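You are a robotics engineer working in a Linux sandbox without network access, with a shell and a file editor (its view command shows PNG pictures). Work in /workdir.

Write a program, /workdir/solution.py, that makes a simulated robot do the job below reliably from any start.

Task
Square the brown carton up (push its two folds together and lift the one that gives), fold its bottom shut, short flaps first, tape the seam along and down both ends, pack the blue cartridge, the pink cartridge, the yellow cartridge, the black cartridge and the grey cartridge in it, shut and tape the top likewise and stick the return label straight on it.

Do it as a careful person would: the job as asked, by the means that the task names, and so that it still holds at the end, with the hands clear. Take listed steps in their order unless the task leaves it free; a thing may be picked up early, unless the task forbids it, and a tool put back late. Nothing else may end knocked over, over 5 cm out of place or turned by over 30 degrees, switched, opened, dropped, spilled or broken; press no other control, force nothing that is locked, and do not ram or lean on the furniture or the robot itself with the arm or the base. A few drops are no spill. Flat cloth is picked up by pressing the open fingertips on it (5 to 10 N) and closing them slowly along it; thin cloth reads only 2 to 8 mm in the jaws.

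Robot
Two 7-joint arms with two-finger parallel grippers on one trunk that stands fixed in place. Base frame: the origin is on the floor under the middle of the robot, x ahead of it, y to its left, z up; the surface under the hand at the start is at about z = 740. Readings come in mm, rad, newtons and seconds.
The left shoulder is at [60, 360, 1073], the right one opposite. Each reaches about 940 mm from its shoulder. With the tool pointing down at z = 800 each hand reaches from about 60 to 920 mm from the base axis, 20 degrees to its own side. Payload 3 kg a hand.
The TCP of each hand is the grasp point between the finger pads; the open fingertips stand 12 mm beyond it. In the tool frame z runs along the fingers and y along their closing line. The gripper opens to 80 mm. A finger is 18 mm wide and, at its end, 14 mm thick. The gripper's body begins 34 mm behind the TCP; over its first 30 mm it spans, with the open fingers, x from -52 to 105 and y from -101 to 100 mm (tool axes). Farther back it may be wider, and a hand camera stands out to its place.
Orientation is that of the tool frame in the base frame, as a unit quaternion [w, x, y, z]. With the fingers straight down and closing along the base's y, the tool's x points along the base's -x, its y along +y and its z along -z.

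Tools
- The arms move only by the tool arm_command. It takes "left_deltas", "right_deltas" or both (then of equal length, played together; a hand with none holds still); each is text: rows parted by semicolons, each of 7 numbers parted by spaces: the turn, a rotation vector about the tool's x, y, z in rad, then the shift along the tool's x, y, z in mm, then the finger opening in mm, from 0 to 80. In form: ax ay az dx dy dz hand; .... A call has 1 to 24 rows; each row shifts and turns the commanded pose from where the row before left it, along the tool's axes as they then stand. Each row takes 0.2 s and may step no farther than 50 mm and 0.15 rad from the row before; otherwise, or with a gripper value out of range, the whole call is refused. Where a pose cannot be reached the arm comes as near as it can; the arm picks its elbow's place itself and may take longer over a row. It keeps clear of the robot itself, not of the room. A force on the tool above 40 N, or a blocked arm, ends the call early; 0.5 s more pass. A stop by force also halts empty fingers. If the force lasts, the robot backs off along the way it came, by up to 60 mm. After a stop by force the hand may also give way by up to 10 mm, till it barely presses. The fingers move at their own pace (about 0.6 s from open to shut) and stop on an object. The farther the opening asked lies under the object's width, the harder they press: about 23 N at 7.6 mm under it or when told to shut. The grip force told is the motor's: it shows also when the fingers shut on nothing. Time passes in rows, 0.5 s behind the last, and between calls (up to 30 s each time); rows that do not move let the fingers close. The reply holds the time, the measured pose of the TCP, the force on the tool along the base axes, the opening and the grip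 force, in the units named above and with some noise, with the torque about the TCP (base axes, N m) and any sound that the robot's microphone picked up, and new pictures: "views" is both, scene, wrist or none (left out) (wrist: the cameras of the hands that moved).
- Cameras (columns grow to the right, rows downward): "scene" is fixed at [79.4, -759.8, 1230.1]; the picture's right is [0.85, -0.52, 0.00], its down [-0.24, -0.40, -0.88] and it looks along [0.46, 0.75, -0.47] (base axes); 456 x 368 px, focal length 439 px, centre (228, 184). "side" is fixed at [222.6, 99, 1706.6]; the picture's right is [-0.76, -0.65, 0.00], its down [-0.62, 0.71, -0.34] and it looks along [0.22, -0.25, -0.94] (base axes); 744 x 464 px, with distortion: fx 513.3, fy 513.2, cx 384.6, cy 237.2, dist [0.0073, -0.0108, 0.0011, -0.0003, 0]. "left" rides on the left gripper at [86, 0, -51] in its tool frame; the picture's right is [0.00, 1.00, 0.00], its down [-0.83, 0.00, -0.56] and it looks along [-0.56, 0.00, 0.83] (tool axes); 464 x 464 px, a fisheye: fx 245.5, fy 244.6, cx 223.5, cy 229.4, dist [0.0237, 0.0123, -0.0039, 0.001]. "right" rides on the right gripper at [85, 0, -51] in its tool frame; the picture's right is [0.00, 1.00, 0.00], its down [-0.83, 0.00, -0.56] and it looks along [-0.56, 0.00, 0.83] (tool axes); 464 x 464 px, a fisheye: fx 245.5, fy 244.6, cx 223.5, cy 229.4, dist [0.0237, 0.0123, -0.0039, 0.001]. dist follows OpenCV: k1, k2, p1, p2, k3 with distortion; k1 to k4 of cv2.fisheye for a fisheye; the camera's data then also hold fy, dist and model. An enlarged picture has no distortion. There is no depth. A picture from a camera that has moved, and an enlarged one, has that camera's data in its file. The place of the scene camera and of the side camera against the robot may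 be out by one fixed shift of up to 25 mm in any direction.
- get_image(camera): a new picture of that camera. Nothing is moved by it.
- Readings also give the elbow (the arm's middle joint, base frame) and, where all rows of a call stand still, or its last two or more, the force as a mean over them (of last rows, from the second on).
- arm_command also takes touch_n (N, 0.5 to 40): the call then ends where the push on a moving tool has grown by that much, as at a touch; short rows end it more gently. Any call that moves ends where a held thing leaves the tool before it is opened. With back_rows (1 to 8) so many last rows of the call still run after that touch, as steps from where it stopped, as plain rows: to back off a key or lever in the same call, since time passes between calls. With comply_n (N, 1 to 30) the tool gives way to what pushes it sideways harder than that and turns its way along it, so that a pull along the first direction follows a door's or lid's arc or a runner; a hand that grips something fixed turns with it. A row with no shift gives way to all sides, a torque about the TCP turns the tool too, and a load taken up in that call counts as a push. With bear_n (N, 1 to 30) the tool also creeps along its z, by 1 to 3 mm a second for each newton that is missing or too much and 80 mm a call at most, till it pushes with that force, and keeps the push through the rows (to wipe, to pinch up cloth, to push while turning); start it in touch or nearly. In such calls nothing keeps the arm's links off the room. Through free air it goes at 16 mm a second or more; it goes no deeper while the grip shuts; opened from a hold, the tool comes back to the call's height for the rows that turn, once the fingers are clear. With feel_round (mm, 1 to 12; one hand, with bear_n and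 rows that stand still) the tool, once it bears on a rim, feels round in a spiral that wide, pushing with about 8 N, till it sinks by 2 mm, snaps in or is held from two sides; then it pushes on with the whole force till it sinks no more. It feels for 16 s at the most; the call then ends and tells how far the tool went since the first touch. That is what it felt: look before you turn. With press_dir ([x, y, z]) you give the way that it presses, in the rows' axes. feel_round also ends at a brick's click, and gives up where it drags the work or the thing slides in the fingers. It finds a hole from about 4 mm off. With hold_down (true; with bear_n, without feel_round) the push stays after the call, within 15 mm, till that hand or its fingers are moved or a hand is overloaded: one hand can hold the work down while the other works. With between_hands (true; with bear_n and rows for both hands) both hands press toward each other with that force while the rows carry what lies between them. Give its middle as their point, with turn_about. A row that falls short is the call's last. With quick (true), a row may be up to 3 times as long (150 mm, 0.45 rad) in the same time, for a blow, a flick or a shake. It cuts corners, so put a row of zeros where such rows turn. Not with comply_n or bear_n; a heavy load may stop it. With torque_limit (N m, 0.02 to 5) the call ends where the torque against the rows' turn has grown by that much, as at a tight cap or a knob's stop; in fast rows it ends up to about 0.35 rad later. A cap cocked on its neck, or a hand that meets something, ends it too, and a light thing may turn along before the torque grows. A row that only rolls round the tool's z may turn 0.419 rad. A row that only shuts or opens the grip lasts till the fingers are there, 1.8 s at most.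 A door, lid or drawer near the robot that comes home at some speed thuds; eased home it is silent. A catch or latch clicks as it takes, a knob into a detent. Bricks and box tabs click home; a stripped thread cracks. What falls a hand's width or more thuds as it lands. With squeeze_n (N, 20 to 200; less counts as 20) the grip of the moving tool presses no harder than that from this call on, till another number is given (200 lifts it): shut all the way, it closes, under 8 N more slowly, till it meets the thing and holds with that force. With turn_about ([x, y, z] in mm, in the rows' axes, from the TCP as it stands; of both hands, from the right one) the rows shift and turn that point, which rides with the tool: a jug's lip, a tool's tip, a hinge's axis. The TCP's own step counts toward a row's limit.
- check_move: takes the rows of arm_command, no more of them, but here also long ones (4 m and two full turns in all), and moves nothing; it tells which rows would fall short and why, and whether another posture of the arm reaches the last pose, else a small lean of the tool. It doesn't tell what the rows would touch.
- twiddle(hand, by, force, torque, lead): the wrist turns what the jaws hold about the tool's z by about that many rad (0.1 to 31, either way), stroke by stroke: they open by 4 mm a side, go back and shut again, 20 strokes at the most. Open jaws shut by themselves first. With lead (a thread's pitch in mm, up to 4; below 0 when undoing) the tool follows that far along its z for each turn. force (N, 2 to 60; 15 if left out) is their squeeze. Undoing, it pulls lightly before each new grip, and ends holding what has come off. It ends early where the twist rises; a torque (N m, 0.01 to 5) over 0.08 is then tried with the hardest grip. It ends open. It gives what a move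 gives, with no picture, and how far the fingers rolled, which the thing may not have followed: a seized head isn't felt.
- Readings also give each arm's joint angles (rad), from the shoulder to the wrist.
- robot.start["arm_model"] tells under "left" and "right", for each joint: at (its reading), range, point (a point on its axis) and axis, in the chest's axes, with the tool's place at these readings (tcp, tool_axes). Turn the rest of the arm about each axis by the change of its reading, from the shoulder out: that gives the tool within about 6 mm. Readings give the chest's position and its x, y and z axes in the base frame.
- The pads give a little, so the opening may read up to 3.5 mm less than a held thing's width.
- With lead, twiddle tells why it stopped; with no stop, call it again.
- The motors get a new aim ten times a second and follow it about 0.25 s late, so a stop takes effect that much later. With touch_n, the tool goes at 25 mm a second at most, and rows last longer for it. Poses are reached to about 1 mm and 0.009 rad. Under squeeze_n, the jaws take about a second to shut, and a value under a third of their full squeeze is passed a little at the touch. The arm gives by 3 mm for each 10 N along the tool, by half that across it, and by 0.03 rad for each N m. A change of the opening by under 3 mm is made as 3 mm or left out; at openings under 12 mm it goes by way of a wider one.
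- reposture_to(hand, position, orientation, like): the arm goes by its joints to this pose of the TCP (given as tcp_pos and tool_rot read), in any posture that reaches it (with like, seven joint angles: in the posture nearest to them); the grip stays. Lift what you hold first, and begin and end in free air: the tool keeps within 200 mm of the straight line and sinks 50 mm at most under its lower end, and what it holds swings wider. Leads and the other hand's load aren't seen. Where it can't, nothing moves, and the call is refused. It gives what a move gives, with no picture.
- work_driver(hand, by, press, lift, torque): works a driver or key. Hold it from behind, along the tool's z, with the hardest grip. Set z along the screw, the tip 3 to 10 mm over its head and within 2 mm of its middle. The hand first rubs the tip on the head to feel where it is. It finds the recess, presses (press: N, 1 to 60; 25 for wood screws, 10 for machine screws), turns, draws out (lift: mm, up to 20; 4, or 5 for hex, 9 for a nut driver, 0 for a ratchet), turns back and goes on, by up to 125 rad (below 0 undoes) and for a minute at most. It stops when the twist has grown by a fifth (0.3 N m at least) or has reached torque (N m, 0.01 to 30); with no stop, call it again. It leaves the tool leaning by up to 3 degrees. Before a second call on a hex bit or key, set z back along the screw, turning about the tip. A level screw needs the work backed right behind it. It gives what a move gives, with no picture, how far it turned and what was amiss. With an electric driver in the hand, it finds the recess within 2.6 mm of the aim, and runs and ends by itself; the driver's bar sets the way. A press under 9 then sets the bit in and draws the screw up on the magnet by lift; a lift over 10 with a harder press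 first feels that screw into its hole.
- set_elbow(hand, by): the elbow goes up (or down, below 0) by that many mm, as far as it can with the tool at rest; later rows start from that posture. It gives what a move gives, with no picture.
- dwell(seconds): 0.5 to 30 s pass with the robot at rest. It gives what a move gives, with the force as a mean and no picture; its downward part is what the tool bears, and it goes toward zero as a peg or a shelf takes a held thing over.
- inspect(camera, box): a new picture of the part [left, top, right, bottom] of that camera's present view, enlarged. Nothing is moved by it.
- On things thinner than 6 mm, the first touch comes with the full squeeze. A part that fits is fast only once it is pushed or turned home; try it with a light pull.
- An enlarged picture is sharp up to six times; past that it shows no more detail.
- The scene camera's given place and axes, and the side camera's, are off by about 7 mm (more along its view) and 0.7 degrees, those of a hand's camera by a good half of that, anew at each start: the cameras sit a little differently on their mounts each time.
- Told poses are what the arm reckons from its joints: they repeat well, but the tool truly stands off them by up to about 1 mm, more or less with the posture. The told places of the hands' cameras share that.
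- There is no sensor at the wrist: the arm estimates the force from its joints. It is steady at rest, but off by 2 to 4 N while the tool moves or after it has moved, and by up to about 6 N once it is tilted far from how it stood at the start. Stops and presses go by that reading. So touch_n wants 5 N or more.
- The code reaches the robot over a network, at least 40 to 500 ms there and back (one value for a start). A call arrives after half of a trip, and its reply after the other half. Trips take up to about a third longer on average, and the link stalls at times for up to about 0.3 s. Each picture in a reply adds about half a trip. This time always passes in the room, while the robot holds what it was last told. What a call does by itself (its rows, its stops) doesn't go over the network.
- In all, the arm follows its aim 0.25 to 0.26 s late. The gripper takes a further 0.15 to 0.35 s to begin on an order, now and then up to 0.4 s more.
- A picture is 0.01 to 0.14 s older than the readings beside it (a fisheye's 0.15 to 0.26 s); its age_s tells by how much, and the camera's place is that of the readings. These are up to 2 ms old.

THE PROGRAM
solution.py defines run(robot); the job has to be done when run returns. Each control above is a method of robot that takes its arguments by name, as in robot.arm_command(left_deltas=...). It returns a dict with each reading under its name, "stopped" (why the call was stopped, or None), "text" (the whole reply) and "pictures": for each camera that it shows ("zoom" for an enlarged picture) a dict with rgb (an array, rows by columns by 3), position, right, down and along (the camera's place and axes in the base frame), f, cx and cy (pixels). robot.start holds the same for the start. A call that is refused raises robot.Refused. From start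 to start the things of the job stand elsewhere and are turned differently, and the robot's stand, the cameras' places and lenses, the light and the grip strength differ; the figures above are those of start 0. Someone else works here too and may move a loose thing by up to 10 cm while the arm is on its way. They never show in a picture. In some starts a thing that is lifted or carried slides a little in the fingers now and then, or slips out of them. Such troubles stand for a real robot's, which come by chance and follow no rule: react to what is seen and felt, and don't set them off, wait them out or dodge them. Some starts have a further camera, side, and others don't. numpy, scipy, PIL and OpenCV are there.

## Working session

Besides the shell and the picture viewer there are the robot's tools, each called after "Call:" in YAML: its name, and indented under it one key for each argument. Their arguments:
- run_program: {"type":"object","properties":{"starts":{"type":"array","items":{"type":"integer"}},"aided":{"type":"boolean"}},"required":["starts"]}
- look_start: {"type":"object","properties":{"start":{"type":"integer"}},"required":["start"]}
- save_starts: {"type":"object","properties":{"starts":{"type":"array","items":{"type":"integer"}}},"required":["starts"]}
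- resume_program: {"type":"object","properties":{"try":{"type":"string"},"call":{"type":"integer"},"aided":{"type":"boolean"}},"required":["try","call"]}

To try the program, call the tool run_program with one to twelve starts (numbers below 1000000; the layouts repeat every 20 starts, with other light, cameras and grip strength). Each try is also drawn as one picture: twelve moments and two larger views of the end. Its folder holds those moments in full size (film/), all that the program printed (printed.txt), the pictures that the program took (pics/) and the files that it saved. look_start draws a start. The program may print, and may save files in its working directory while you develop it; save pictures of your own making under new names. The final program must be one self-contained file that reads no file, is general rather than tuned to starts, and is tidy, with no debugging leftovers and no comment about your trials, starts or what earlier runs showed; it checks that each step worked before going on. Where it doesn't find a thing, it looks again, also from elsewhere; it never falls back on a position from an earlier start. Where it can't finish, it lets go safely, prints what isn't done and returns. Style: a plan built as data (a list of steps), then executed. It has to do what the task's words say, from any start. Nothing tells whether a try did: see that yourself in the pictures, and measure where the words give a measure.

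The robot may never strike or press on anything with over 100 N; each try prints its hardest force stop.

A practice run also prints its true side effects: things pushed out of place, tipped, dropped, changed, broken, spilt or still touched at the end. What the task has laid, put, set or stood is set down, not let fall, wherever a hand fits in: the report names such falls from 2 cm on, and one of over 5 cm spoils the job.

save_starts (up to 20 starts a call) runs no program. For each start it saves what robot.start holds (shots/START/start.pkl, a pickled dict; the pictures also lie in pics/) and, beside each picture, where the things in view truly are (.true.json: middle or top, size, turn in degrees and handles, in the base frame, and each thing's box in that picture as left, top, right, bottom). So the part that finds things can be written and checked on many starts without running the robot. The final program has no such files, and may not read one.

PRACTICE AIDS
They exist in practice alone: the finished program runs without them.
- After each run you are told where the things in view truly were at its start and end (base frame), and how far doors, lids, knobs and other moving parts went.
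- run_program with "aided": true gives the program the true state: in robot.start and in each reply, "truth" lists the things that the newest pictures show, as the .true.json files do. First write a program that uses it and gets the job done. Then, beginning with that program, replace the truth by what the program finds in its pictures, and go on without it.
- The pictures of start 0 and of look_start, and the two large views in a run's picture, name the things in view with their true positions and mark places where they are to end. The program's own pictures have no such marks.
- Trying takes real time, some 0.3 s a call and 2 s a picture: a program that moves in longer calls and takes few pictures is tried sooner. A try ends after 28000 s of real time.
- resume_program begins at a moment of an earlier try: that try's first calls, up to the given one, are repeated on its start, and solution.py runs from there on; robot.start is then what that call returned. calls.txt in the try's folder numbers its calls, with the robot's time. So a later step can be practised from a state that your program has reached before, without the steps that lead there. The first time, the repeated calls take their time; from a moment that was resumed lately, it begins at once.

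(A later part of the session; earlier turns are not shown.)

```bash
cd /workdir; sed -n 360,720p src/c_eyes.py
```

```text
class Gun(namedtuple('Gun', 'x y yaw height slope roll', defaults=(HANDLE_HEIGHT, 0, 0))):
    """The tape gun: where its handle's middle is, how the handle points to the head, and its roll about the handle.

    Its own frame lies on the table under that middle while it rests on its side plate, as it should.
    """

    @property
    def place(self):
        return Place(*self[:3])

    @property
    def rest(self):
        """The nearest of the ways in which it can rest on the table."""
        return min(GUN_RESTS, key=lambda rest: np.abs(wrap(np.subtract(self[4:], rest[1:]))).sum())

    @property
    def frame(self):
        R = turn(Z, self.yaw) @ turn(Y, -self.slope) @ turn(X, self.roll)
        return Pose(self.place.at(z=TABLE + self.height) - R[:, 2] * HANDLE_HEIGHT, R, 0)

    def lies_well(self):
        return abs(self.slope) < 4 and abs(wrap(self.roll)) < 8

    def holding(self, grasp):
        return Pose(self.frame.point(grasp.p), self.frame.R @ grasp.R, 0)

    def shape(self, *parts):
        frame = self.frame
        return [frame.p + part @ frame.R.T for part in parts or (GUN_HANDLE, GUN_HUB)]


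class GunChart(Chart):
    """A chart that draws the green parts of a gun, but for what its side plate and its tape hide."""

    def draw(self, gun):
        frame = gun.frame
        side = (self.p - frame.p) @ frame.R[:, 2]
        if side > 0:
            return super().draw(gun.shape(GUN_HANDLE, GUN_BOSS, *[GUN_HUB] * int(side > 54)))
        return super().draw(gun.shape(GUN_HANDLE, GUN_BOSS, GUN_AXLE)) * (1 - super().draw(gun.shape(GUN_PLATE)))


def handle_shape(place):
    return [standing(place, 120, 22, TABLE + 15, TABLE + 42).corners()]


def feeder_block(feeder):
    return standing(feeder, 120, 118, TABLE, LABEL_HEIGHT - 3)


def cartridge_shape(place):
    return [standing(place, *CARTRIDGE[:2], TABLE, TABLE + CARTRIDGE[2]).corners()]


def cartridge_marks():
    """Points on a cartridge's edges as (point, direction, normal, normal), and on its paint as (point, normal)."""
    edges, paint = [], []
    for (along, out, aside), s, t in itertools.product(itertools.permutations((X, Y, Z)), (-1, 1), (-1, 1)):
        for share in (-0.36, -0.12, 0.12, 0.36):
            spot, normal = along * share + (out * s + aside * t) / 2, out * s
            if out.argmax() < aside.argmax():
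                edges.append((spot * CARTRIDGE, along * CARTRIDGE, normal, aside * t))
            if out is Y:
                edges.append((STICKER[0] + spot * STICKER[1], along * STICKER[1] * 0.6, normal, normal))
            if normal[2] > 0 and abs(share) < 0.2:
                edges.append((CHIP[0] + spot * CHIP[1], along * 40, normal, normal))
            if abs(share) < 0.2:
                paint.append(((spot + along * share) * CARTRIDGE - 3 * aside * t, normal * (along @ CARTRIDGE)))
    return (np.float32(marks).transpose(1, 0, 2) for marks in (edges, paint))


EDGES, PAINT = cartridge_marks()
RESTING = np.eye(3), turn(X, 90), turn(Y, 90)
FLIPS = np.array([np.eye(3)] * 9 + [turn(axis, 180) for axis in (X, Y, Z)])
POLISHING = (3.5, 42, 24, 6), (2, 20, 30, 8), (1, 8, 40, 10), (0.6, 5, 60, 8)    # blur, poses kept, tries, rounds


class Sketch(Chart):
    """A chart that also holds the edges, as complex numbers that turn twice as fast as the edges do."""

    def __init__(self, view, colour, place, half):
        super().__init__(view, colour, place, TABLE + 30, half, 1)
        light = cv2.GaussianBlur(np.log(self.rgb + 0.15), None, 0.8)
        edges = -((np.gradient(light, axis=0) + 1j * np.gradient(light, axis=1)) ** 2).mean(-1)
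        contrast = np.sqrt(np.abs(edges)) + 1e-6
        edges *= self.clear / contrast / (contrast + 0.03)
        layers = np.float32(np.dstack([edges.real, edges.imag, self.mask, self.clear]))
        self.layers = {blur: cv2.GaussianBlur(layers, None, blur) for blur, *_ in POLISHING}

    def cast(self, points):
        rays = points - np.float32(self.p)
        origin = np.float32(self.p - self.corner)
        return origin[:2] - rays[..., :2] * (origin[2] / rays[..., 2:])

    def read(self, spots, blur):
        return np.moveaxis(cv2.remap(self.layers[blur], spots[..., ::-1].copy(), None, cv2.INTER_LINEAR), -1, 0)

    def support(self, p, R, blur):
        """For a stack of cartridge poses: the edges found, the edges in sight, the paint found, the paint in sight."""
        p, back, eye = p[:, None], R.transpose(0, 2, 1), (np.float32(self.p) - p[:, None]) @ R
        points = p + EDGES[0] @ back
        spots = self.cast(points)
        along = (self.cast(points + 0.01 * EDGES[1] @ back) - spots).view(np.complex64)[..., 0]
        length = np.abs(along) * (np.maximum(*(((eye - EDGES[0]) * normal).sum(-1) for normal in EDGES[2:])) > 10)
        real, imaginary, _, clear = self.read(spots, blur)
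        edge = ((real + 1j * imaginary) * (np.conj(along) / (np.abs(along) + 1e-9)) ** 2).real
        area = np.maximum(((eye - PAINT[0]) * PAINT[1]).sum(-1), 0) / 6000
        paint = self.read(self.cast(p + PAINT[0] @ back), blur)[2:]
        return np.array([edge * length, clear * length]).sum(-1), (paint * area).sum(-1)


# ------------------------------------------------------------------ finding the things

def match_carton(views, guesses, spot, gun):
    """How well the best of the guessed states of the carton can be made to fit the views, and that fit."""
    results = []
    for guess in guesses:
        level = guess.rim - 30 if guess.rim else TABLE + 8 + WIDTH / 2 * sin(guess.shear)
        coarse, fine = ([CardChart(view, spot, level, mm, gun) for view in views] for mm in (5, 2))
        carton = guess.centred(search(coarse, lambda middle: guess.centred(middle).shape(),
                                      spot, guess.place.yaw + np.arange(-48, 49, 8)))
        spread = [50, 50, 20] + [6] * (len(carton.numbers()) - 3)
        for charts, blurs in ((coarse, (15, 7)), (fine, (3, 1.5))):
            carton = carton.with_numbers(fit(charts, lambda numbers: guess.with_numbers(numbers).shape(),
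                                             carton.numbers(), spread, blurs))
        turned_round = abs(carton.place.yaw - guess.place.yaw) > 65
        results.append((np.mean([chart.agreement(carton.shape()) for chart in fine]) - turned_round, carton))
    return max(results, key=lambda result: result[0])


def rough_place(views, colour, shape, centre, z, reach, yaws):
    return search([Chart(view, colour, centre, z, reach, 4) for view in views], shape, centre, yaws)


def match_gun(view, spot):
    """The place of the gun if it lies near a spot as it should, or None."""
    place = rough_place([view], green, lambda place: Gun(*place).shape(), spot, TABLE + 44, 320, range(-180, 180, 8))
    chart = Chart(view, green, place.shifted(50), TABLE + 44, 170, 1)
    gun = Gun(*fit([chart], lambda numbers: Gun(*numbers).shape(), place, [50, 50, 20]))
    return gun.place if min(chart.agreement([part]) for part in gun.shape()) > 0.55 else None


def match_fallen_gun(views, spot):
    """The gun near a spot, whichever way it rests or leans, or None."""
    handle = rough_place(views, green, handle_shape, spot, TABLE + 30, 260, range(0, 180, 8))
    coarse, fine = ([GunChart(view, green, handle, TABLE + 35, 220, mm) for view in views] for mm in (4, 1.5))
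    tape = [Chart(view, brown, handle, TABLE + 35, 220, 4) for view in views]

    def fitted(guess, charts, blurs):
        gun = Gun(*fit(charts, Gun._make, guess, [30, 30, 10, 3, 2, 2], blurs))
        lean = np.subtract(gun[3:], gun.rest)
        shown = np.mean([np.average(chart.mask, weights=chart.draw(gun.shape(GUN_ROLL)) + 1e-6) for chart in tape])
        misfit = np.mean([(chart.misfit(gun, 4) ** 2).sum() for chart in charts])
        return misfit + (wrap(lean) ** 2).sum() / 4 + 1500 * soft(shown, 0.25, 0), gun

    raised = rough_place(views, green, lambda place: Gun(*place, *ON_HEAD).shape(GUN_HANDLE), spot,
                         TABLE + ON_HEAD[0], 260, range(0, 360, 15))
    guesses = [Gun(*handle.shifted(yaw=yaw), *rest) for yaw in (0, 180) for rest in GUN_RESTS[1:]]
    rough = sorted(fitted(guess, coarse, (10, 5)) for guess in [*guesses, Gun(*raised, *ON_HEAD)])
    _, gun = min(fitted(guess, fine, (4, 2)) for _, guess in rough[:3])
    return gun if np.mean([chart.agreement(gun) for chart in fine]) > 0.5 else None


def gun_droop(view, hand):
    """How far the gun has turned between the fingers: its butt then nears the camera and looks wider."""
    width = 0.1
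    for side in (-1, 1):
        points = np.array([[hand.point((x, side * y, -13)) for y in np.arange(0.1, 30, 0.2)] for x in (66, 70, 74)])
        rgb = view.sample(points)[0]
        r, g, _ = shares(rgb)
        tint, dark = soft(g - r, 0.04, 0.12), soft(rgb[..., 0], 0.06, 0.03)     # its middle is dark when very near
        paint = np.minimum.accumulate(np.maximum(tint, dark), 1) * tint * soft(rgb[..., 1] - rgb[..., 0], 0.015, 0.04)
        width += np.median(np.maximum.accumulate(paint[:, ::-1], 1).sum(1)) * 0.2
    return np.degrees(np.arctan(0.46 * (1 - HANDLE / width)))


def match_cartridge(views, colour, spot, reach, others):
    """The cartridge of a colour that stands, lies or leans near a spot, outside the other things, or None."""
    sketches = [Sketch(view, INKS[colour], spot, reach + 130) for view in views]

    def rate(p, R, blur):
        shape, p, R = p.shape[:-1], np.float32(p.reshape(-1, 3)), np.float32(R.reshape(-1, 3, 3))
        edge, paint = sum(np.array(sketch.support(p, R, blur)) for sketch in sketches)
        tilt = np.degrees(np.arccos(np.minimum(1, np.abs(R[:, 2]).max(1))))
        afloat = np.abs(p[:, 2] - np.abs(R[:, 2]) @ CARTRIDGE / 2 - TABLE - 3)
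        score = edge[0] / (edge[1] + 5) * (0.3 + paint[0] / (paint[1] + 2))
        score *= 1 - 0.06 * soft(tilt, 0, 8) - 0.02 * np.sqrt(np.maximum(0, afloat - 2))
        for other in others:
            score *= soft(other.distances(p), 1, 8)
        return score.reshape(shape)

    starts = []
    for rest in RESTING:
        points = grid(spot, TABLE + 5 + np.abs(rest[2]) @ CARTRIDGE / 2, reach, 6)
        turns = [turn(Z, yaw) @ rest for yaw in range(0, 180, 12)]
        scores = np.array([rate(points, np.tile(R, (points.size // 3, 1, 1)), POLISHING[0][0]) for R in turns])
        best = np.float32(scores.max(0))
        peaks = sorted(zip(*np.nonzero(best == cv2.dilate(best, np.ones((3, 3))))), key=lambda peak: -best[peak])
        starts += [(points[peak], turns[scores.argmax(0)[peak]]) for peak in peaks[:14]]
    p, R = (np.array(part) for part in zip(*starts))
    random = np.random.default_rng(0)
    for blur, kept, tries, rounds in POLISHING:
        best = np.argsort(-rate(p, R, blur))[:kept]
        p, R = p[best], R[best]
        for _ in range(rounds):
            shifts, swings = random.normal(size=(2, tries, len(p), 3)) * random.random((tries, len(p), 1)) * blur
            turns = Rotation.from_rotvec(swings.reshape(-1, 3) / 20).as_matrix().reshape(tries, -1, 3, 3)
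            p, R = np.r_[[p], p + 1.2 * shifts], np.r_[[R], turns @ R @ random.choice(FLIPS, (tries, len(R)))]
            scores = rate(p, R, blur)
            best = scores.argmax(0), np.arange(scores.shape[1])
            p, R, score = p[best], R[best], scores[best]
    return Block(p[score.argmax()], R[score.argmax()], CARTRIDGE) if score.max() > 0.45 else None


def match_label(views, spot, z=LABEL_HEIGHT):
    for reach, mm, swings in ((120, 2, np.arange(-45, 46, 3)), (6, 0.5, np.arange(-3, 3.1, 0.5))):
        contrast, spot = max(rectangle(view, spot, reach, LABEL, z, mm, spot.yaw + swings) for view in views)
    return spot if contrast > 0.6 else None


def contents(views, box, colour):
    """How much of a colour the views show in the open carton, in square cm."""
    points = grid(box, TABLE + 35, 90, 2)[:, 12:-12]
    ink = drab if colour in ('black', 'grey') else INKS[colour]
    return np.mean([cv2.erode(ink(view.sample(points)[0]), np.ones((3, 3))).sum() * 0.04 for view in views])


def tape_contrasts(views, box, rim):
    """How well the tape stands out from the card beside it, stretch by stretch of the seam and the end walls."""
    stretches = {'the seam at %d mm' % u: (box.at(u, 0, rim + CARD / 2), box.u, views.values())
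                 for u in range(-99, 100, 18)}
    for hand, side in SIDE.items():
        for depth in (14, 32):
            spot = box.at(side * (LENGTH / 2 + CARD), 0, rim + CARD - depth)
            stretches['the %s end %d mm down' % (hand, depth)] = spot, Z, [views[hand]]
    across = np.arange(-50, 51, 2)
    strip, card = (np.abs(across) > 5) & (np.abs(across) < 19), np.abs(across) > 31
    contrasts = {}
    for name, (spot, along, seeing) in stretches.items():
        points = spot + np.linspace(-2, 2, 5)[:, None, None] * along + across[None, :, None] * box.w
        lights = [np.log(view.sample(points)[0].mean(0) + 0.05) for view in seeing]
        contrasts[name] = max(np.linalg.norm(np.median(light[strip], 0) - np.median(light[card], 0))
                              for light in lights)
    return contrasts


# ------------------------------------------------------------------ looking

def looking(place, back, height, dip=10):
    """An open hand whose camera looks along a place's yaw from behind and above it, and dip degrees over it."""
    tilt = np.degrees(np.arctan2(back, height)) + dip - CAMERA_TILT
    return pose_with(CAMERA, place.at(-back, 0, TABLE + height), leaning(-place.u, tilt, -place.u), 80)


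def from_above(hand, spot):
    """Three looks straight down from round a spot, with the hand just higher than the open carton."""
    spot = spot._replace(yaw=-SIDE[hand] * np.interp(spot.x, [400, 800], [45, 125]))
    return [looking(spot.shifted(u, w), 0, 292, 0) for u, w in ((-10, -80), (90, 0), (-10, 80))]


def from_three_sides(spot):
    """Looks from the left, the front and the right of a spot, with the hand higher than all that stands about."""
    return [looking(spot._replace(yaw=yaw), 130, 400, 15) for yaw in (-80, -10, 60)]


def surroundings(place, step):
    """Where to look for a thing that is no longer at its place."""
    return [place] + [Place(place.x + x * step, place.y + y * step, place.yaw)
                      for x, y in ((0, -1), (0, 1), (1, 0), (-1, 0))]


class Eyes:
    """Finds the things with the hands' cameras."""

    def __init__(self, robot, arms):
        self.robot, self.arms = robot, arms
        self.mounts = {hand: np.zeros(6) for hand in HANDS}
        self.whites = {hand: np.ones(3) for hand in HANDS}
        self.views = {}

    def view(self, hand):
        picture = self.robot.get_image(camera=hand)['pictures'][hand]
        return View(picture, self.arms.width(hand), self.mounts[hand], self.whites[hand])

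    def look(self, **poses):
        self.arms.bring(**{hand: [pose] for hand, pose in poses.items()})
        self.arms.move(**{hand: self.arms.within_reach(hand, pose) for hand, pose in poses.items()}, slack=60)
        return {hand: self.view(hand) for hand in poses}

    def survey(self):
        """Look over the table from four sides, and learn from that how the cameras sit and see."""
        self.mounts = {hand: np.zeros(6) for hand in HANDS}
        self.whites = {hand: np.ones(3) for hand in HANDS}
        rounds = [self.look(left=looking(Place(600, 100, yaw), back, height, 0),
                            right=looking(Place(600, -300, yaw), back, height, 0))
                  for yaw, back, height in ((50, 280, 450), (0, 280, 500), (-50, 280, 450), (0, 20, 480))]
        views = {hand: [pair[hand] for pair in rounds] for hand in HANDS}
        self.mounts = find_mounts(views, {hand: self.arms.pose(hand) for hand in HANDS})
        self.whites = {hand: white_of(views[hand][-1]) for hand in HANDS}
        return {hand: [View(view.picture, 80, self.mounts[hand], self.whites[hand]) for view in views[hand]]
                for hand in HANDS}

    def from_side(self, hand, spot):
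        """A look across a spot from the hand's own side, as steep as the arm can reach."""
        for more in range(0, 300, 30):
            pose = looking(spot._replace(yaw=90 * SIDE[hand] - 15), 230 + more, 510 - more / 3)
            if self.arms.within_reach(hand, pose) is pose:
                break
        return pose

    def carton(self, guesses, gun):
        """The carton, seen from its left and its right, in the one of the guessed states that fits best."""
        spots = surroundings(guesses[0].middle, 120)
        for _ in range(6):
            spot = spots.pop(0)
            self.views = self.look(**{hand: self.from_side(hand, spot) for hand in HANDS})
            agreement, carton = match_carton(self.views.values(), guesses, spot, gun)
            if agreement > 0.45 and carton.middle.distance(spot) < 45:
                return carton
            if agreement > 0.3 and carton.middle.distance(spot) >= 45:
                spots.insert(0, carton.middle)
            if not spots:
                break
        raise Trouble('the carton is not to be seen as it should be')

    def scan(self, hand, poses):
        poses = [self.arms.within_reach(hand, pose) for pose in poses]
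        self.arms.bring(**{hand: poses})
        views = []
        for pose in poses:
            self.arms.move(**{hand: pose}, slack=60)
            views.append(self.view(hand))
        return views

    def find(self, name, hand, guess, poses_for, match, near=15, where=lambda place: place):
        """Hover over a thing till it is seen where it was expected; look round for it if it is gone."""
        spots = surroundings(guess, 110)
        for _ in range(8):
            require(spots, 'the %s is not to be seen' % name)
            spot = spots.pop(0)
            thing = match(self.scan(hand, poses_for(spot)), spot)
            if thing and where(thing).near(spot, near, 10):
                return thing
            if thing:
                spots.insert(0, where(thing))
        raise Trouble('the %s does not stay in its place' % name)

    def gun(self, carton):
        """The gun, wherever and however it lies on the right of the carton: from afar, then from three sides."""
        spot = Place(carton.x + 80, carton.y - 180, 0)
        views = self.scan('right', [looking(spot.shifted(w=w), 20, 480) for w in (-130, 130)])
        handle = rough_place(views, green, handle_shape, spot, TABLE + 30, 420, range(0, 180, 8))
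        return self.find('tape gun', 'right', handle._replace(yaw=0), from_three_sides, match_fallen_gun, 100,
                         lambda gun: gun.place.shifted(60)._replace(yaw=0))
```

```bash
cd /workdir; cat runs/108_start61/printed.txt | cut -c1-220 | head -80; ls runs/108_start61; cat lg.sh pl.sh; cat rl.py gv.py
```

```text
#0 survey @0 t0
    21 gun (363 -705 14)
#1 centre_flat @21 t32
   refused 21 reposture_to left [ 515. -171. 1199.] it found no way there; nothing moved
    26 carton 0.76 (486 -237 -95) s1 
   30 l [ 490 -207  764] F[-3  1  7] g59.8 r [ 469 -418  767] F[-1  1 10] g60.2  
   31 l [ 438 -231  764] F[3 2 6] g59.8 r [ 437 -445  767] F[ 5  2 11] g59.8  
    38 carton 0.74 (438 -262 -90) s1 
#2 square @38 t99
   42 l [ 440 -143  754] F[-4 30 10] g50.0 r [ 437 -530  756] F[ -1 -30   2] g50.0  
   43 l [ 440 -144  754] F[-3 30 10] g50.0 r [ 437 -529  770] F[  0 -25   2] g50.0  
   44 l [ 438 -229  757] F[-1  6  0] g50.0 r [ 437 -548  878] F[ 0 -3  4] g50.0  
   45 l [ 438 -260  761] F[0 5 3] g50.0 r [ 436 -549  891] F[ 0 -3  0] g50.0  stopped in row 7 (left hand): the force on the tool passed its limit at 40 N (the readings are from after the 
FAILED 45 [('square', 1466), ('move', 305)]
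Could not push the folds together and open the carton: stopped in row 7 (left hand): the force on the tool passed its limit at 40 N (the readings are from after the stop); the commanded pose is now the measured one
#2 square @49 t131
    54 carton 0.78 (437 -345 -91) s22 
    59 carton 0.76 (437 -345 -91) s22 
#3 overfold @59 t145
   63 l [ 439 -211  760] F[-1  1  1] g50.0 r [ 437 -606  816] F[3 3 1] g44.8  stopped in row 5 (right hand): the force on the tool passed its limit at 46 N (the readings are from after the
FAILED 63 [('overfold', 1493), ('move', 305)]
Could not square the carton: stopped in row 5 (right hand): the force on the tool passed its limit at 46 N (the readings are from after the stop); the commanded pose is now the measured one
#2 square @66 t165
    71 carton 0.76 (437 -345 -91) s22 
    76 carton 0.77 (437 -345 -91) s21 
#3 overfold @76 t179
   80 l [ 439 -212  759] F[0 1 1] g50.0 r [ 437 -607  813] F[0 1 6] g44.8  stopped in row 5 (right hand): the force on the tool passed its limit at 40 N (the readings are from after the
FAILED 80 [('overfold', 1493), ('move', 305)]
Could not square the carton: stopped in row 5 (right hand): the force on the tool passed its limit at 40 N (the readings are from after the stop); the commanded pose is now the measured one
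#2 square @83 t198
    88 carton 0.76 (438 -345 -91) s22 
    93 carton 0.78 (437 -345 -91) s21 
#3 overfold @93 t212
   97 l [ 439 -212  756] F[-1  1  0] g50.0 r [ 436 -605  811] F[2 1 3] g44.8  stopped in row 5 (right hand): the force on the tool passed its limit at 43 N (the readings are from after the
FAILED 97 [('overfold', 1493), ('move', 305)]
Could not square the carton: stopped in row 5 (right hand): the force on the tool passed its limit at 43 N (the readings are from after the stop); the commanded pose is now the measured one
#2 square @100 t230
    105 carton 0.76 (438 -345 -91) s22 
    110 carton 0.78 (437 -345 -91) s21 
#3 overfold @110 t245
   116 l [ 438 -300  759] F[-1  3  3] g50.0 r [ 434 -609  880] F[ 2  1 -1] g16.1  
    132 carton 0.54 (437 -479 -90) s36 
FAILED 132 [('overfold', 1503), ('require', 50)]
Could not square the carton: the walls sprang back
LEFT 24
                                                                                                                                                                                                                            
END t313 [(2, 'stopped in row 7 (left hand): the force on the too'), (3, 'stopped in row 5 (right hand): the force on the to'), (3, 'stopped in row 5 (right hand): the force on the to'), (3, 'stopped in row 5 (right hand
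calls.txt
film
film.png
log.pkl
pics
printed.txt
solution.py
state_0.bin
state_1.bin
state_2.bin
state_2a.bin
state_2b.bin
state_2c.bin
state_2d.bin
state_3.bin
state_3a.bin
state_3b.bin
state_3c.bin
#!/bin/bash
# lg.sh RUN FROM TO [f]  : log between step headers; f keeps the force lines
f=$(ls -d runs/$1* | head -1)/printed.txt
sed -n "/^#$2 /,/^#$3 /p" $f | sed 's/ g[0-9.]*\( \|$\)/&/g; s/  */ /g; s/\[ /[/g; s/the force on the tool passed its limit at/LIMIT/; s/ (the readings are.*//' | cut -c1-150 | grep -v '^ *$' | if [ -z "$4" ]; then grep -v 'F\[' ; else cat; fi
#!/bin/bash
# pl.sh RUN FROMCALL TOCALL : printed lines between two call numbers
F='s/  */ /g; s/\[ /[/g; s/the force on the tool passed its limit at/LIMIT/; s/ (the readings are.*//; s/: the force on the tool changed by as much.*/ TOUCH/; s/; the commanded pose now.*//; s/stopped in row/row/; s/(right hand)//; s/(left hand)/(L)/'
awk -v a=$2 -v b=$3 '$1 ~ /^[0-9]+$/ {n=$1} n>=a && n<=b' $(ls -d runs/$1* | head -1)/printed.txt | sed "$F" | cut -c1-140 | grep -v '^ *$'
"""load a run's vision log: L=load('078_start0'); each entry (name, views, args, result, truth)"""
import os,glob,json,pickle,re
os.environ['OMP_NUM_THREADS']='1'
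from PIL import Image
exec(''.join(open('/workdir/src/%s.py'%n).read()+'\n' for n in('a_base','b_arms','c_eyes','d_poses')))
z=open('/workdir/src/z_dev.py').read(); exec(z[z.index('def plain'):z.index('def snapshot')]); exec(z[z.index('def carton_error'):z.index('def spy')])
np.set_printoptions(precision=2,suppress=True,linewidth=200)
def pic(f):
    j=json.load(open(f[:-3]+'json')); p={k:(np.array(v) if isinstance(v,list) else v) for k,v in j.items()}; p['rgb']=np.array(Image.open(f).convert('RGB')); return p
def load(run):
    d=sorted(glob.glob('/workdir/runs/'+run+'*'))[0]; LOG,M,W=pickle.load(open(d+'/log.pkl','rb'))
    calls=[l.split() for l in open(d+'/calls.txt')]; ns=[int(c[0]) for c in calls if c[0].isdigit() and c[3] in('get_image','inspect')]
    fs=sorted(glob.glob(d+'/pics/*.png'),key=lambda f:int(os.path.basename(f).split('_')[0])); fs=[f for f in fs if not os.path.basename(f).startswith('000')]
    F=dict(zip(ns[::-1],fs[::-1])); out=[]
    for name,vs,args,r,t in map(rich,LOG):
        V=[]
        for n,o in vs:
            h='left' if 'left' in os.path.basename(F[n]) else 'right'; v=View(pic(F[n]),o,M[h],W[h]); v.hand=h; v.file=F[n]; V.append(v)
        out.append((name,V,args,r,t))
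    return out
def show(ims,cols=4,f='/workdir/v/m.png'):
    ims=[np.uint8(np.clip(i if i.ndim==3 else np.dstack([i]*3),0,1)*255) for i in ims]; h=max(i.shape[0] for i in ims); w=max(i.shape[1] for i in ims)
    c=np.zeros((h*-(-len(ims)//cols),w*cols,3),np.uint8)
    for k,i in enumerate(ims): c[k//cols*h:k//cols*h+i.shape[0],k%cols*w:k%cols*w+i.shape[1]]=i
    Image.fromarray(c).save(f)
import sys
from rl import *
L=load(sys.argv[1]); ns=[int(x) for x in sys.argv[2:]]
seen={}
for name,V,args,r,t in L:
    for v in V:
        seen[v.file]=v
calls=[l.split() for l in open(sorted(glob.glob('/workdir/runs/'+sys.argv[1]+'*'))[0]+'/calls.txt')]
d=sorted(glob.glob('/workdir/runs/'+sys.argv[1]+'*'))[0]
N=[int(c[0]) for c in calls if c[0].isdigit() and c[3] in('get_image','inspect')]
fs=sorted(glob.glob(d+'/pics/*.png'),key=lambda f:int(os.path.basename(f).split('_')[0])); fs=[f for f in fs if not os.path.basename(f).startswith('000')]
F=dict(zip(N[::-1],fs[::-1]))
show([np.array(Image.open(F[n]).convert('RGB'))/255 for n in ns],min(len(ns),3))
```

View /workdir/runs/108_start61/film.png

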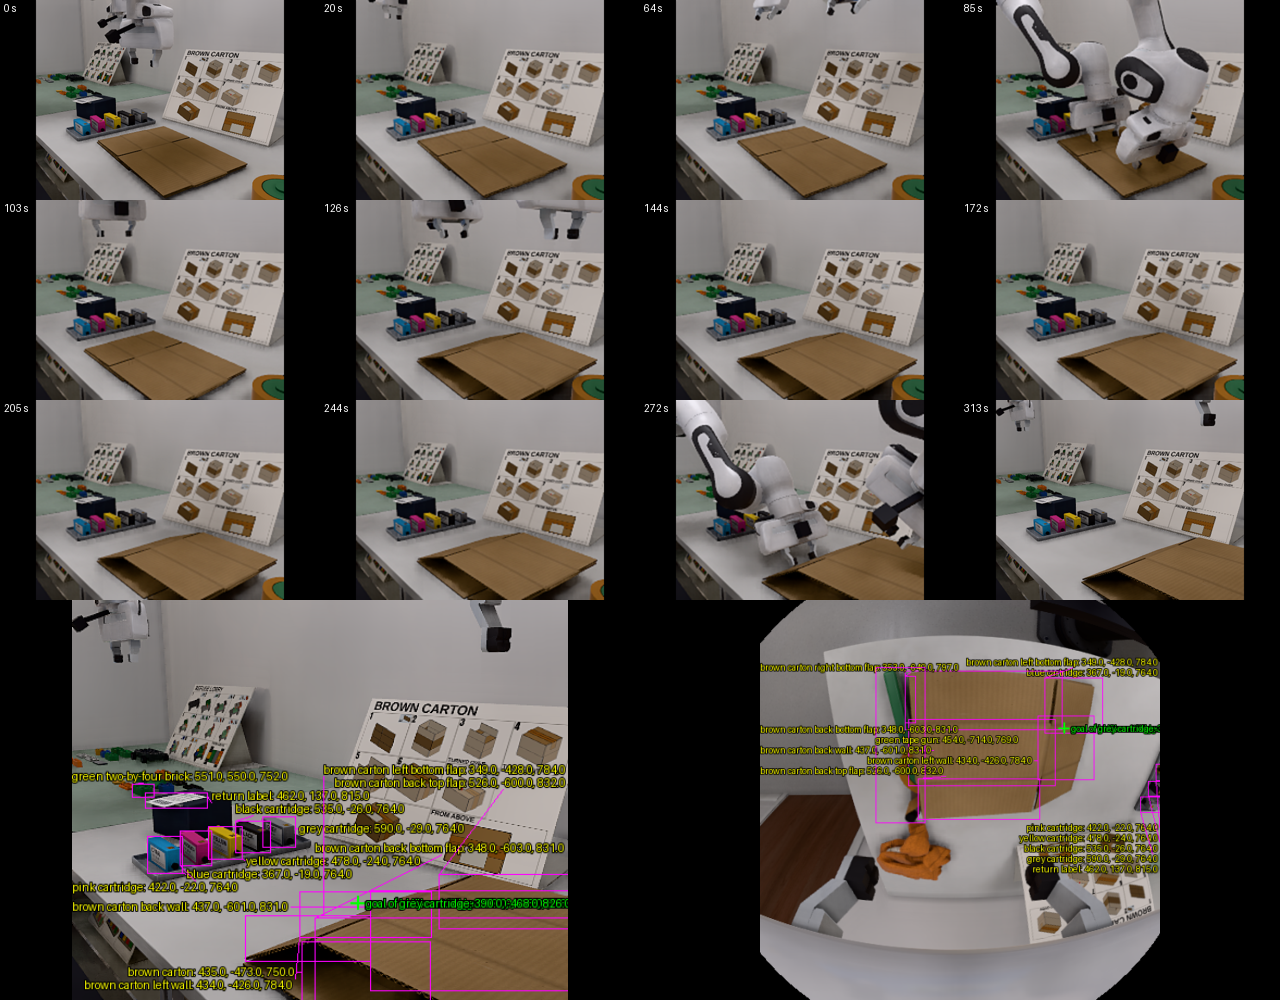

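```bash
cd /workdir; cat src/z_dev.py; cat build.py
```

```text
# ---- dev harness
import pickle, base64, traceback, zlib
np.set_printoptions(precision=1, suppress=True, linewidth=200)
LOG = []
class Counting:
    def __init__(s, robot, n): s._r, s.n = robot, n; s.start = dict(robot.start); s.Refused = robot.Refused; s.th = {}; s.peak = {}; s.t = 0
    def __getattr__(s, name):
        f = getattr(s._r, name)
        def g(**k):
            s.n += 1
            try: r = f(**k)
            except s.Refused as e:
                s.n -= 1; print('   refused', s.n, name, k.get('hand'), np.round(k.get('position', 0)), str(e)[:40]); raise
            for p in r.get('pictures', {}).values(): p['n'] = s.n
            s.th.update({t['name'].replace('brown carton ', ''): dict(t, n=s.n) for t in r.get('truth', [])})
            s.t = r.get('time_s', s.t)
            if name in ('arm_command', 'reposture_to'):
                hs = [h for h in HANDS if h + '_deltas' in k or k.get('hand') == h]
                big = max(np.linalg.norm(r[h + '_wrist_force']) for h in hs)
                if DEV.get('v', 0) > 2:
                    t = {t['name'].replace('brown carton ', ''): t for t in s._r.get_image(camera='scene')['truth']}; s.n += 1
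                    print('      T', t.get('brown carton', {}).get('centre'), t.get('brown carton', {}).get('tilt'), [(n[:2], v['now']) for n, v in t.items() if 'wall' in n][:1])
                if DEV.get('v', 0) > 1 or DEV.get('v') and big > 4 or r['stopped'] and 'as much as' not in r['stopped']:
                    print('  ', s.n, *['%s %s F%s g%.1f%s' % (h[0], np.round(r[h + '_tcp_pos']).astype(int), np.round(r[h + '_wrist_force']).astype(int), r[h + '_grip_width'], '/%.0f' % r[h + '_finger_force'] if r[h + '_finger_force'] > 3 else '') for h in hs], 'RP' if name == 'reposture_to' else '', (r['stopped'] or '')[:110])
            return r
        return g
    def fresh(s, k=2): return {n: t for n, t in s.th.items() if t['n'] > s.n - k}
def plain(o):
    if isinstance(o, tuple) and hasattr(o, '_fields'): return ('__nt', type(o).__name__, [plain(x) for x in o])
    if isinstance(o, dict): return {k: plain(v) for k, v in o.items()}
    if isinstance(o, (list, tuple)): return type(o)(plain(x) for x in o)
    return o
def rich(o):
    if isinstance(o, tuple) and len(o) == 3 and isinstance(o[0], str) and o[0] == '__nt': return globals()[o[1]](*[rich(x) for x in o[2]])
    if isinstance(o, dict): return {k: rich(v) for k, v in o.items()}
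    if isinstance(o, (list, tuple)): return type(o)(rich(x) for x in o)
    return o
def snapshot(job, robot):
    keep = lambda o: {k: v for k, v in vars(o).items() if k not in ('arms', 'eyes', 'robot', 'views', 'seen', 'put_back')}
    return zlib.compress(pickle.dumps(plain((robot.n, keep(job), keep(job.eyes), job.arms.aim, {k: v for k, v in job.arms.reading.items() if k not in ('pictures', 'text', 'truth', 'arm_model')}, robot.start['arm_model'], job.seen is job.arms.reading))))
def carton_error(c, t):
    if 'brown carton' not in t: return ''
    f = t['brown carton']; P = Place(*f['centre'][:2], c.place.yaw + wrap(f['yaw'] - c.place.yaw, 180))
    now = lambda n: '%.0f' % t[n]['now'] if n in t and 'now' in t[n] else '?'
    if c.rim:
        if 'back wall' not in t: return 'no back wall'
        P = Place(*(np.array(f['centre']) + t['back wall']['centre'])[:2] / 2, P.yaw); k = 'bottom' if c.rim > 880 else 'top'
        flaps = ' '.join(now('%s %s flap' % (n, k)) for n in ('front', 'back', 'left', 'right'))
    else: flaps = ''
    d = c.place.at() - P.at()
    return 'err %.1f %.1f %.1f | wall %s %s' % (d @ P.u, d @ P.w, c.place.yaw - P.yaw, now('left wall'), flaps)
def spy(robot, job):
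    G = globals()
    def wrapped(name, report):
        f = G[name]
        def g(*a):
            r = f(*a); t = robot.fresh(); views = [x for x in a if isinstance(x, View)] or [v for x in a if hasattr(x, '__iter__') and not isinstance(x, (str, tuple)) for v in (x.values() if isinstance(x, dict) else x) if isinstance(v, View)]
            LOG.append(plain((name, [(v.picture['n'], v.opening) for v in views], [x for x in a if isinstance(x, (str, float, Place, list)) and not (isinstance(x, list) and x and isinstance(x[0], View))], r, t)))
            m = report(r, t, *a)
            if m: print('   ', robot.n, m)
            return r
        G[name] = g
    def off(p, t, name, f):
        if not p: return 'NOT FOUND' + (' (%s)' % t[name]['centre'] if name in t else '')
        if name not in t: return '(%.0f %.0f %.0f)' % p
        T = f(Place(*t[name]['centre'][:2], t[name]['yaw'])); d = p.at() - T.at()
        return '(%.0f %.0f %.0f) err %.1f %.1f %.1f' % (*p, d @ T.u, d @ T.w, wrap(p.yaw - T.yaw, 180))
    wrapped('match_carton', lambda r, t, *a: 'carton %.2f (%.0f %.0f %.0f) s%.0f ' % (r[0], *r[1].place, r[1].shear) + ('L%.0f %.0f S%.0f %.0f ' % (r[1].near, r[1].far, r[1].left, r[1].right) if r[1].rim else '') + carton_error(r[1], t))
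    wrapped('match_gun', lambda r, t, v, s: 'gun ' + off(r, t, 'green tape gun', lambda p: p.shifted(-84.7, -17)))
    def fallen(r, t, v, s):
        T = robot.fresh(6).get('green tape gun'); tr = T and '%s y%d t%d' % (np.int32(T['centre']), T['yaw'], T.get('tilt', 0))
        return 'FALLEN %s true %s' % (r and np.int32(np.round(r)), tr) + (' err %s %.0f' % (np.int32(np.round(r.frame.point([84.7, 17, 29]) - T['centre'])), wrap(r.yaw - T['yaw'])) if r and T else '')
    wrapped('match_fallen_gun', fallen)
    def cart(r, t, v, c, spot, reach, *a):
        T = t.get(c + ' cartridge')
        if not r: return c + ' NOT FOUND %s' % (T and T['centre'])
        if reach != 90 and T and np.linalg.norm(r.p - T['centre']) < 6: return None
        return '%s %s tilt %.0f err %s' % (c, r.p.round(), np.degrees(np.arccos(min(1, abs(r.R[2, 2])))), T and r.p - T['centre'])
    wrapped('match_cartridge', cart)
    wrapped('match_label', lambda r, t, *a: 'label ' + off(r, t, 'return label', lambda p: p.shifted(yaw=90)))
    def inside(r, t, v, b, c):
        if c not in job.shown: return None
        d = {k: np.array(t[k + ' cartridge']['centre']) - b.at() for k in COLOURS if k + ' cartridge' in t}
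        return 'contents %s %.0f ' % (c, r - job.shown[c]) + ' '.join('%s(%.0f %.0f%s)' % (k[:3], x @ b.u, x @ b.w, ' z%.0f' % x[2] if abs(x[2] - 767) > 2 else '') for k, x in d.items() if np.hypot(*x[:2]) < 120)
    wrapped('contents', inside)
    wrapped('tape_contrasts', lambda r, t, *a: 'tape ' + ' '.join('%.0f' % (v * 10) for v in r.values()))
    def droop(r, t, v, P):
        g = t.get('green tape gun')
        if not g or 'handles' not in g: return 'droop %.1f' % r
        c, h = ((np.array(x) - P.p) @ P.R for x in (g['centre'], g['handles'][0]))
        return 'droop %.1f true %.1f c %s grasp %.1f' % (r, np.degrees((c[2] - h[2]) / 93), c, job.grasp.p[0])
    wrapped('gun_droop', droop)
def run(robot):
    robot = Counting(robot, 0); first = DEV.get('first', 0)
    if DEV.get('state'):
        robot.n, js, es, aim, reading, model, seen = rich(pickle.loads(zlib.decompress(base64.b64decode(DEV['state']))))
        robot.start.update(reading); robot.start['arm_model'] = model; robot.start.setdefault('chest position', [0, 0, 1073.])
    job = Job(robot); spy(robot, job)
    if DEV.get('state'):
        vars(job).update(js); vars(job.eyes).update(es); job.arms.aim = aim; job.seen = job.arms.reading if seen else None
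    class Stop(BaseException): pass
    def logged(i, step):
        def action(job, *a):
            import os
            k = 0
            while os.path.exists('state_%d%s.bin' % (i, 'abcdefghijklmnopqrstuvwxyz'[k - 1] if k else '')): k += 1
            open('state_%d%s.bin' % (i, 'abcdefghijklmnopqrstuvwxyz'[k - 1] if k else ''), 'wb').write(snapshot(job, robot))
            pickle.dump((LOG, job.eyes.mounts, job.eyes.whites), open('log.pkl', 'wb'))
            if i > DEV.get('last', 99): raise Stop
            DEV['step'] = step.action.__name__
            print('#%d %s @%d t%d' % (i, step.action.__name__, robot.n, robot.t))
            try: step.action(job, *a)
            except (Trouble, robot.Refused) as e:
                print('FAILED', robot.n, [(f.name, f.lineno) for f in traceback.extract_tb(e.__traceback__)][1:3]); DEV['fails'] = DEV.get('fails', []) + [(i, str(e)[:50])]
                if len(DEV['fails']) > DEV.get('f', 4): print(e); raise Stop
                raise
        return step._replace(action=action)
    try: left = carry_out(job, [logged(i, s) for i, s in enumerate(PLAN)], first); print('LEFT', len(left))
    except Stop: pass
    except Exception: print(traceback.format_exc()[-900:])
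    pickle.dump((LOG, job.eyes.mounts, job.eyes.whites), open('log.pkl', 'wb'))
    if 'extra' in globals(): extra(job, robot)
    if DEV.get('quiet', 1): print(' ' * 2000 + '\nEND t%d' % robot.t, DEV.get('fails', ''))

def look_at(robot, cam, p, zoom=5):
    c = robot.start.get('pictures', {}).get(cam) or DEV.setdefault(cam + 'pic', None) or robot.get_image(camera=cam)['pictures'][cam]
    DEV[cam + 'pic'] = c
    d = np.array(p) - c['position']; z = d @ c['along']; u = c['cx'] + c['f'] * (d @ c['right']) / z; v = c['cy'] + c['f'] * (d @ c['down']) / z
    H, W = c['rgb'].shape[:2]; w, h = W / zoom / 2, H / zoom / 2
    u, v = np.clip(u, w + 1, W - w - 1), np.clip(v, h + 1, H - h - 1)
    return robot.inspect(camera=cam, box=[int(u - w), int(v - h), int(u + w), int(v + h)])
#!/usr/bin/env python3
"""build.py [from=RUN:STEP] [last=N] [v=1] [f=maxfails] [quiet=0] [x=extra.py] | final"""
import sys,glob,base64,pickle,zlib
a=dict((x.split('=')+['1'])[:2] for x in sys.argv[1:])
rd=lambda n:open('/workdir/src/'+n+'.py').read()
s=''.join(rd(n).rstrip('\n')+'\n\n\n' for n in['a_base','b_arms','c_eyes','d_poses','e_job'])+rd('f_run').lstrip('\n')
if 'final' not in a:
    dev={k:int(a[k]) for k in('last','v','f','quiet') if k in a}
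    if 'from' in a:
        r,st=a['from'].split(':'); d=sorted(glob.glob('/workdir/runs/'+r+'*'))[0]; b=open(f'{d}/state_{st}.bin','rb').read()
        dev.update(first=int(st.rstrip('abcdefgh')),state=base64.b64encode(b).decode()); print('resume',d.split('/')[-1],pickle.loads(zlib.decompress(b))[0])
    s+='\nDEV=%r\n'%dev+rd('z_dev')+(open(a['x']).read() if 'x' in a else '')
if 'chunk' in a: s=s.replace('len(rows[hand]), 24)','len(rows[hand]), %s)'%a['chunk']).replace('[i:i + 24]','[i:i + %s]'%a['chunk'])
open('/workdir/solution.py','w').write(s); compile(s,'s','exec')
```

```bash
cd /workdir; for d in runs/09[0-9]_* runs/10[0-8]_*; do f=$d/printed.txt; [ -f $f ] || continue; awk -v d=$d '/^#/{step=$1" "$2} /passed its limit/ && /^ +[0-9]+ /{print d, step, $0}' $f; done | sed 's/  */ /g; s/\[ /[/g; s/the force on the tool passed its limit at/LIMIT/; s/ (the readings are.*//; s/runs\///' | grep -E "square|overfold|stand_up|centre" | cut -c1-190; echo; grep -l "#3 overfold" runs/09[0-9]_*/printed.txt runs/10[0-8]_*/printed.txt | wc -l
```

```text
097_start38 #2 square 45 l [438 -160 761] F[2 3 1] g50.0 r [435 -446 892] F[-1 -2 1] g50.0 stopped in row 7 (left hand): LIMIT 40 N
097_start38 #3 overfold 70 r [436 -476 907] F[-1 0 1] g16.1 stopped in row 10 (right hand): LIMIT 41 N
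106_start1 #3 overfold 64 r [437 -504 903] F[-1 -1 6] g16.3 stopped in row 11 (right hand): LIMIT 40 N
106_start10 #3 overfold 64 r [438 -452 910] F[2 0 7] g15.7 stopped in row 10 (right hand): LIMIT 41 N
108_start61 #2 square 45 l [438 -260 761] F[0 5 3] g50.0 r [436 -549 891] F[0 -3 0] g50.0 stopped in row 7 (left hand): LIMIT 40 N
108_start61 #3 overfold 63 l [439 -211 760] F[-1 1 1] g50.0 r [437 -606 816] F[3 3 1] g44.8 stopped in row 5 (right hand): LIMIT 46 N
108_start61 #3 overfold 80 l [439 -212 759] F[0 1 1] g50.0 r [437 -607 813] F[0 1 6] g44.8 stopped in row 5 (right hand): LIMIT 40 N
108_start61 #3 overfold 97 l [439 -212 756] F[-1 1 0] g50.0 r [436 -605 811] F[2 1 3] g44.8 stopped in row 5 (right hand): LIMIT 43 N
108_start65 #3 overfold 64 r [441 -544 904] F[0 -3 5] g16.3 stopped in row 10 (right hand): LIMIT 40 N

74
```

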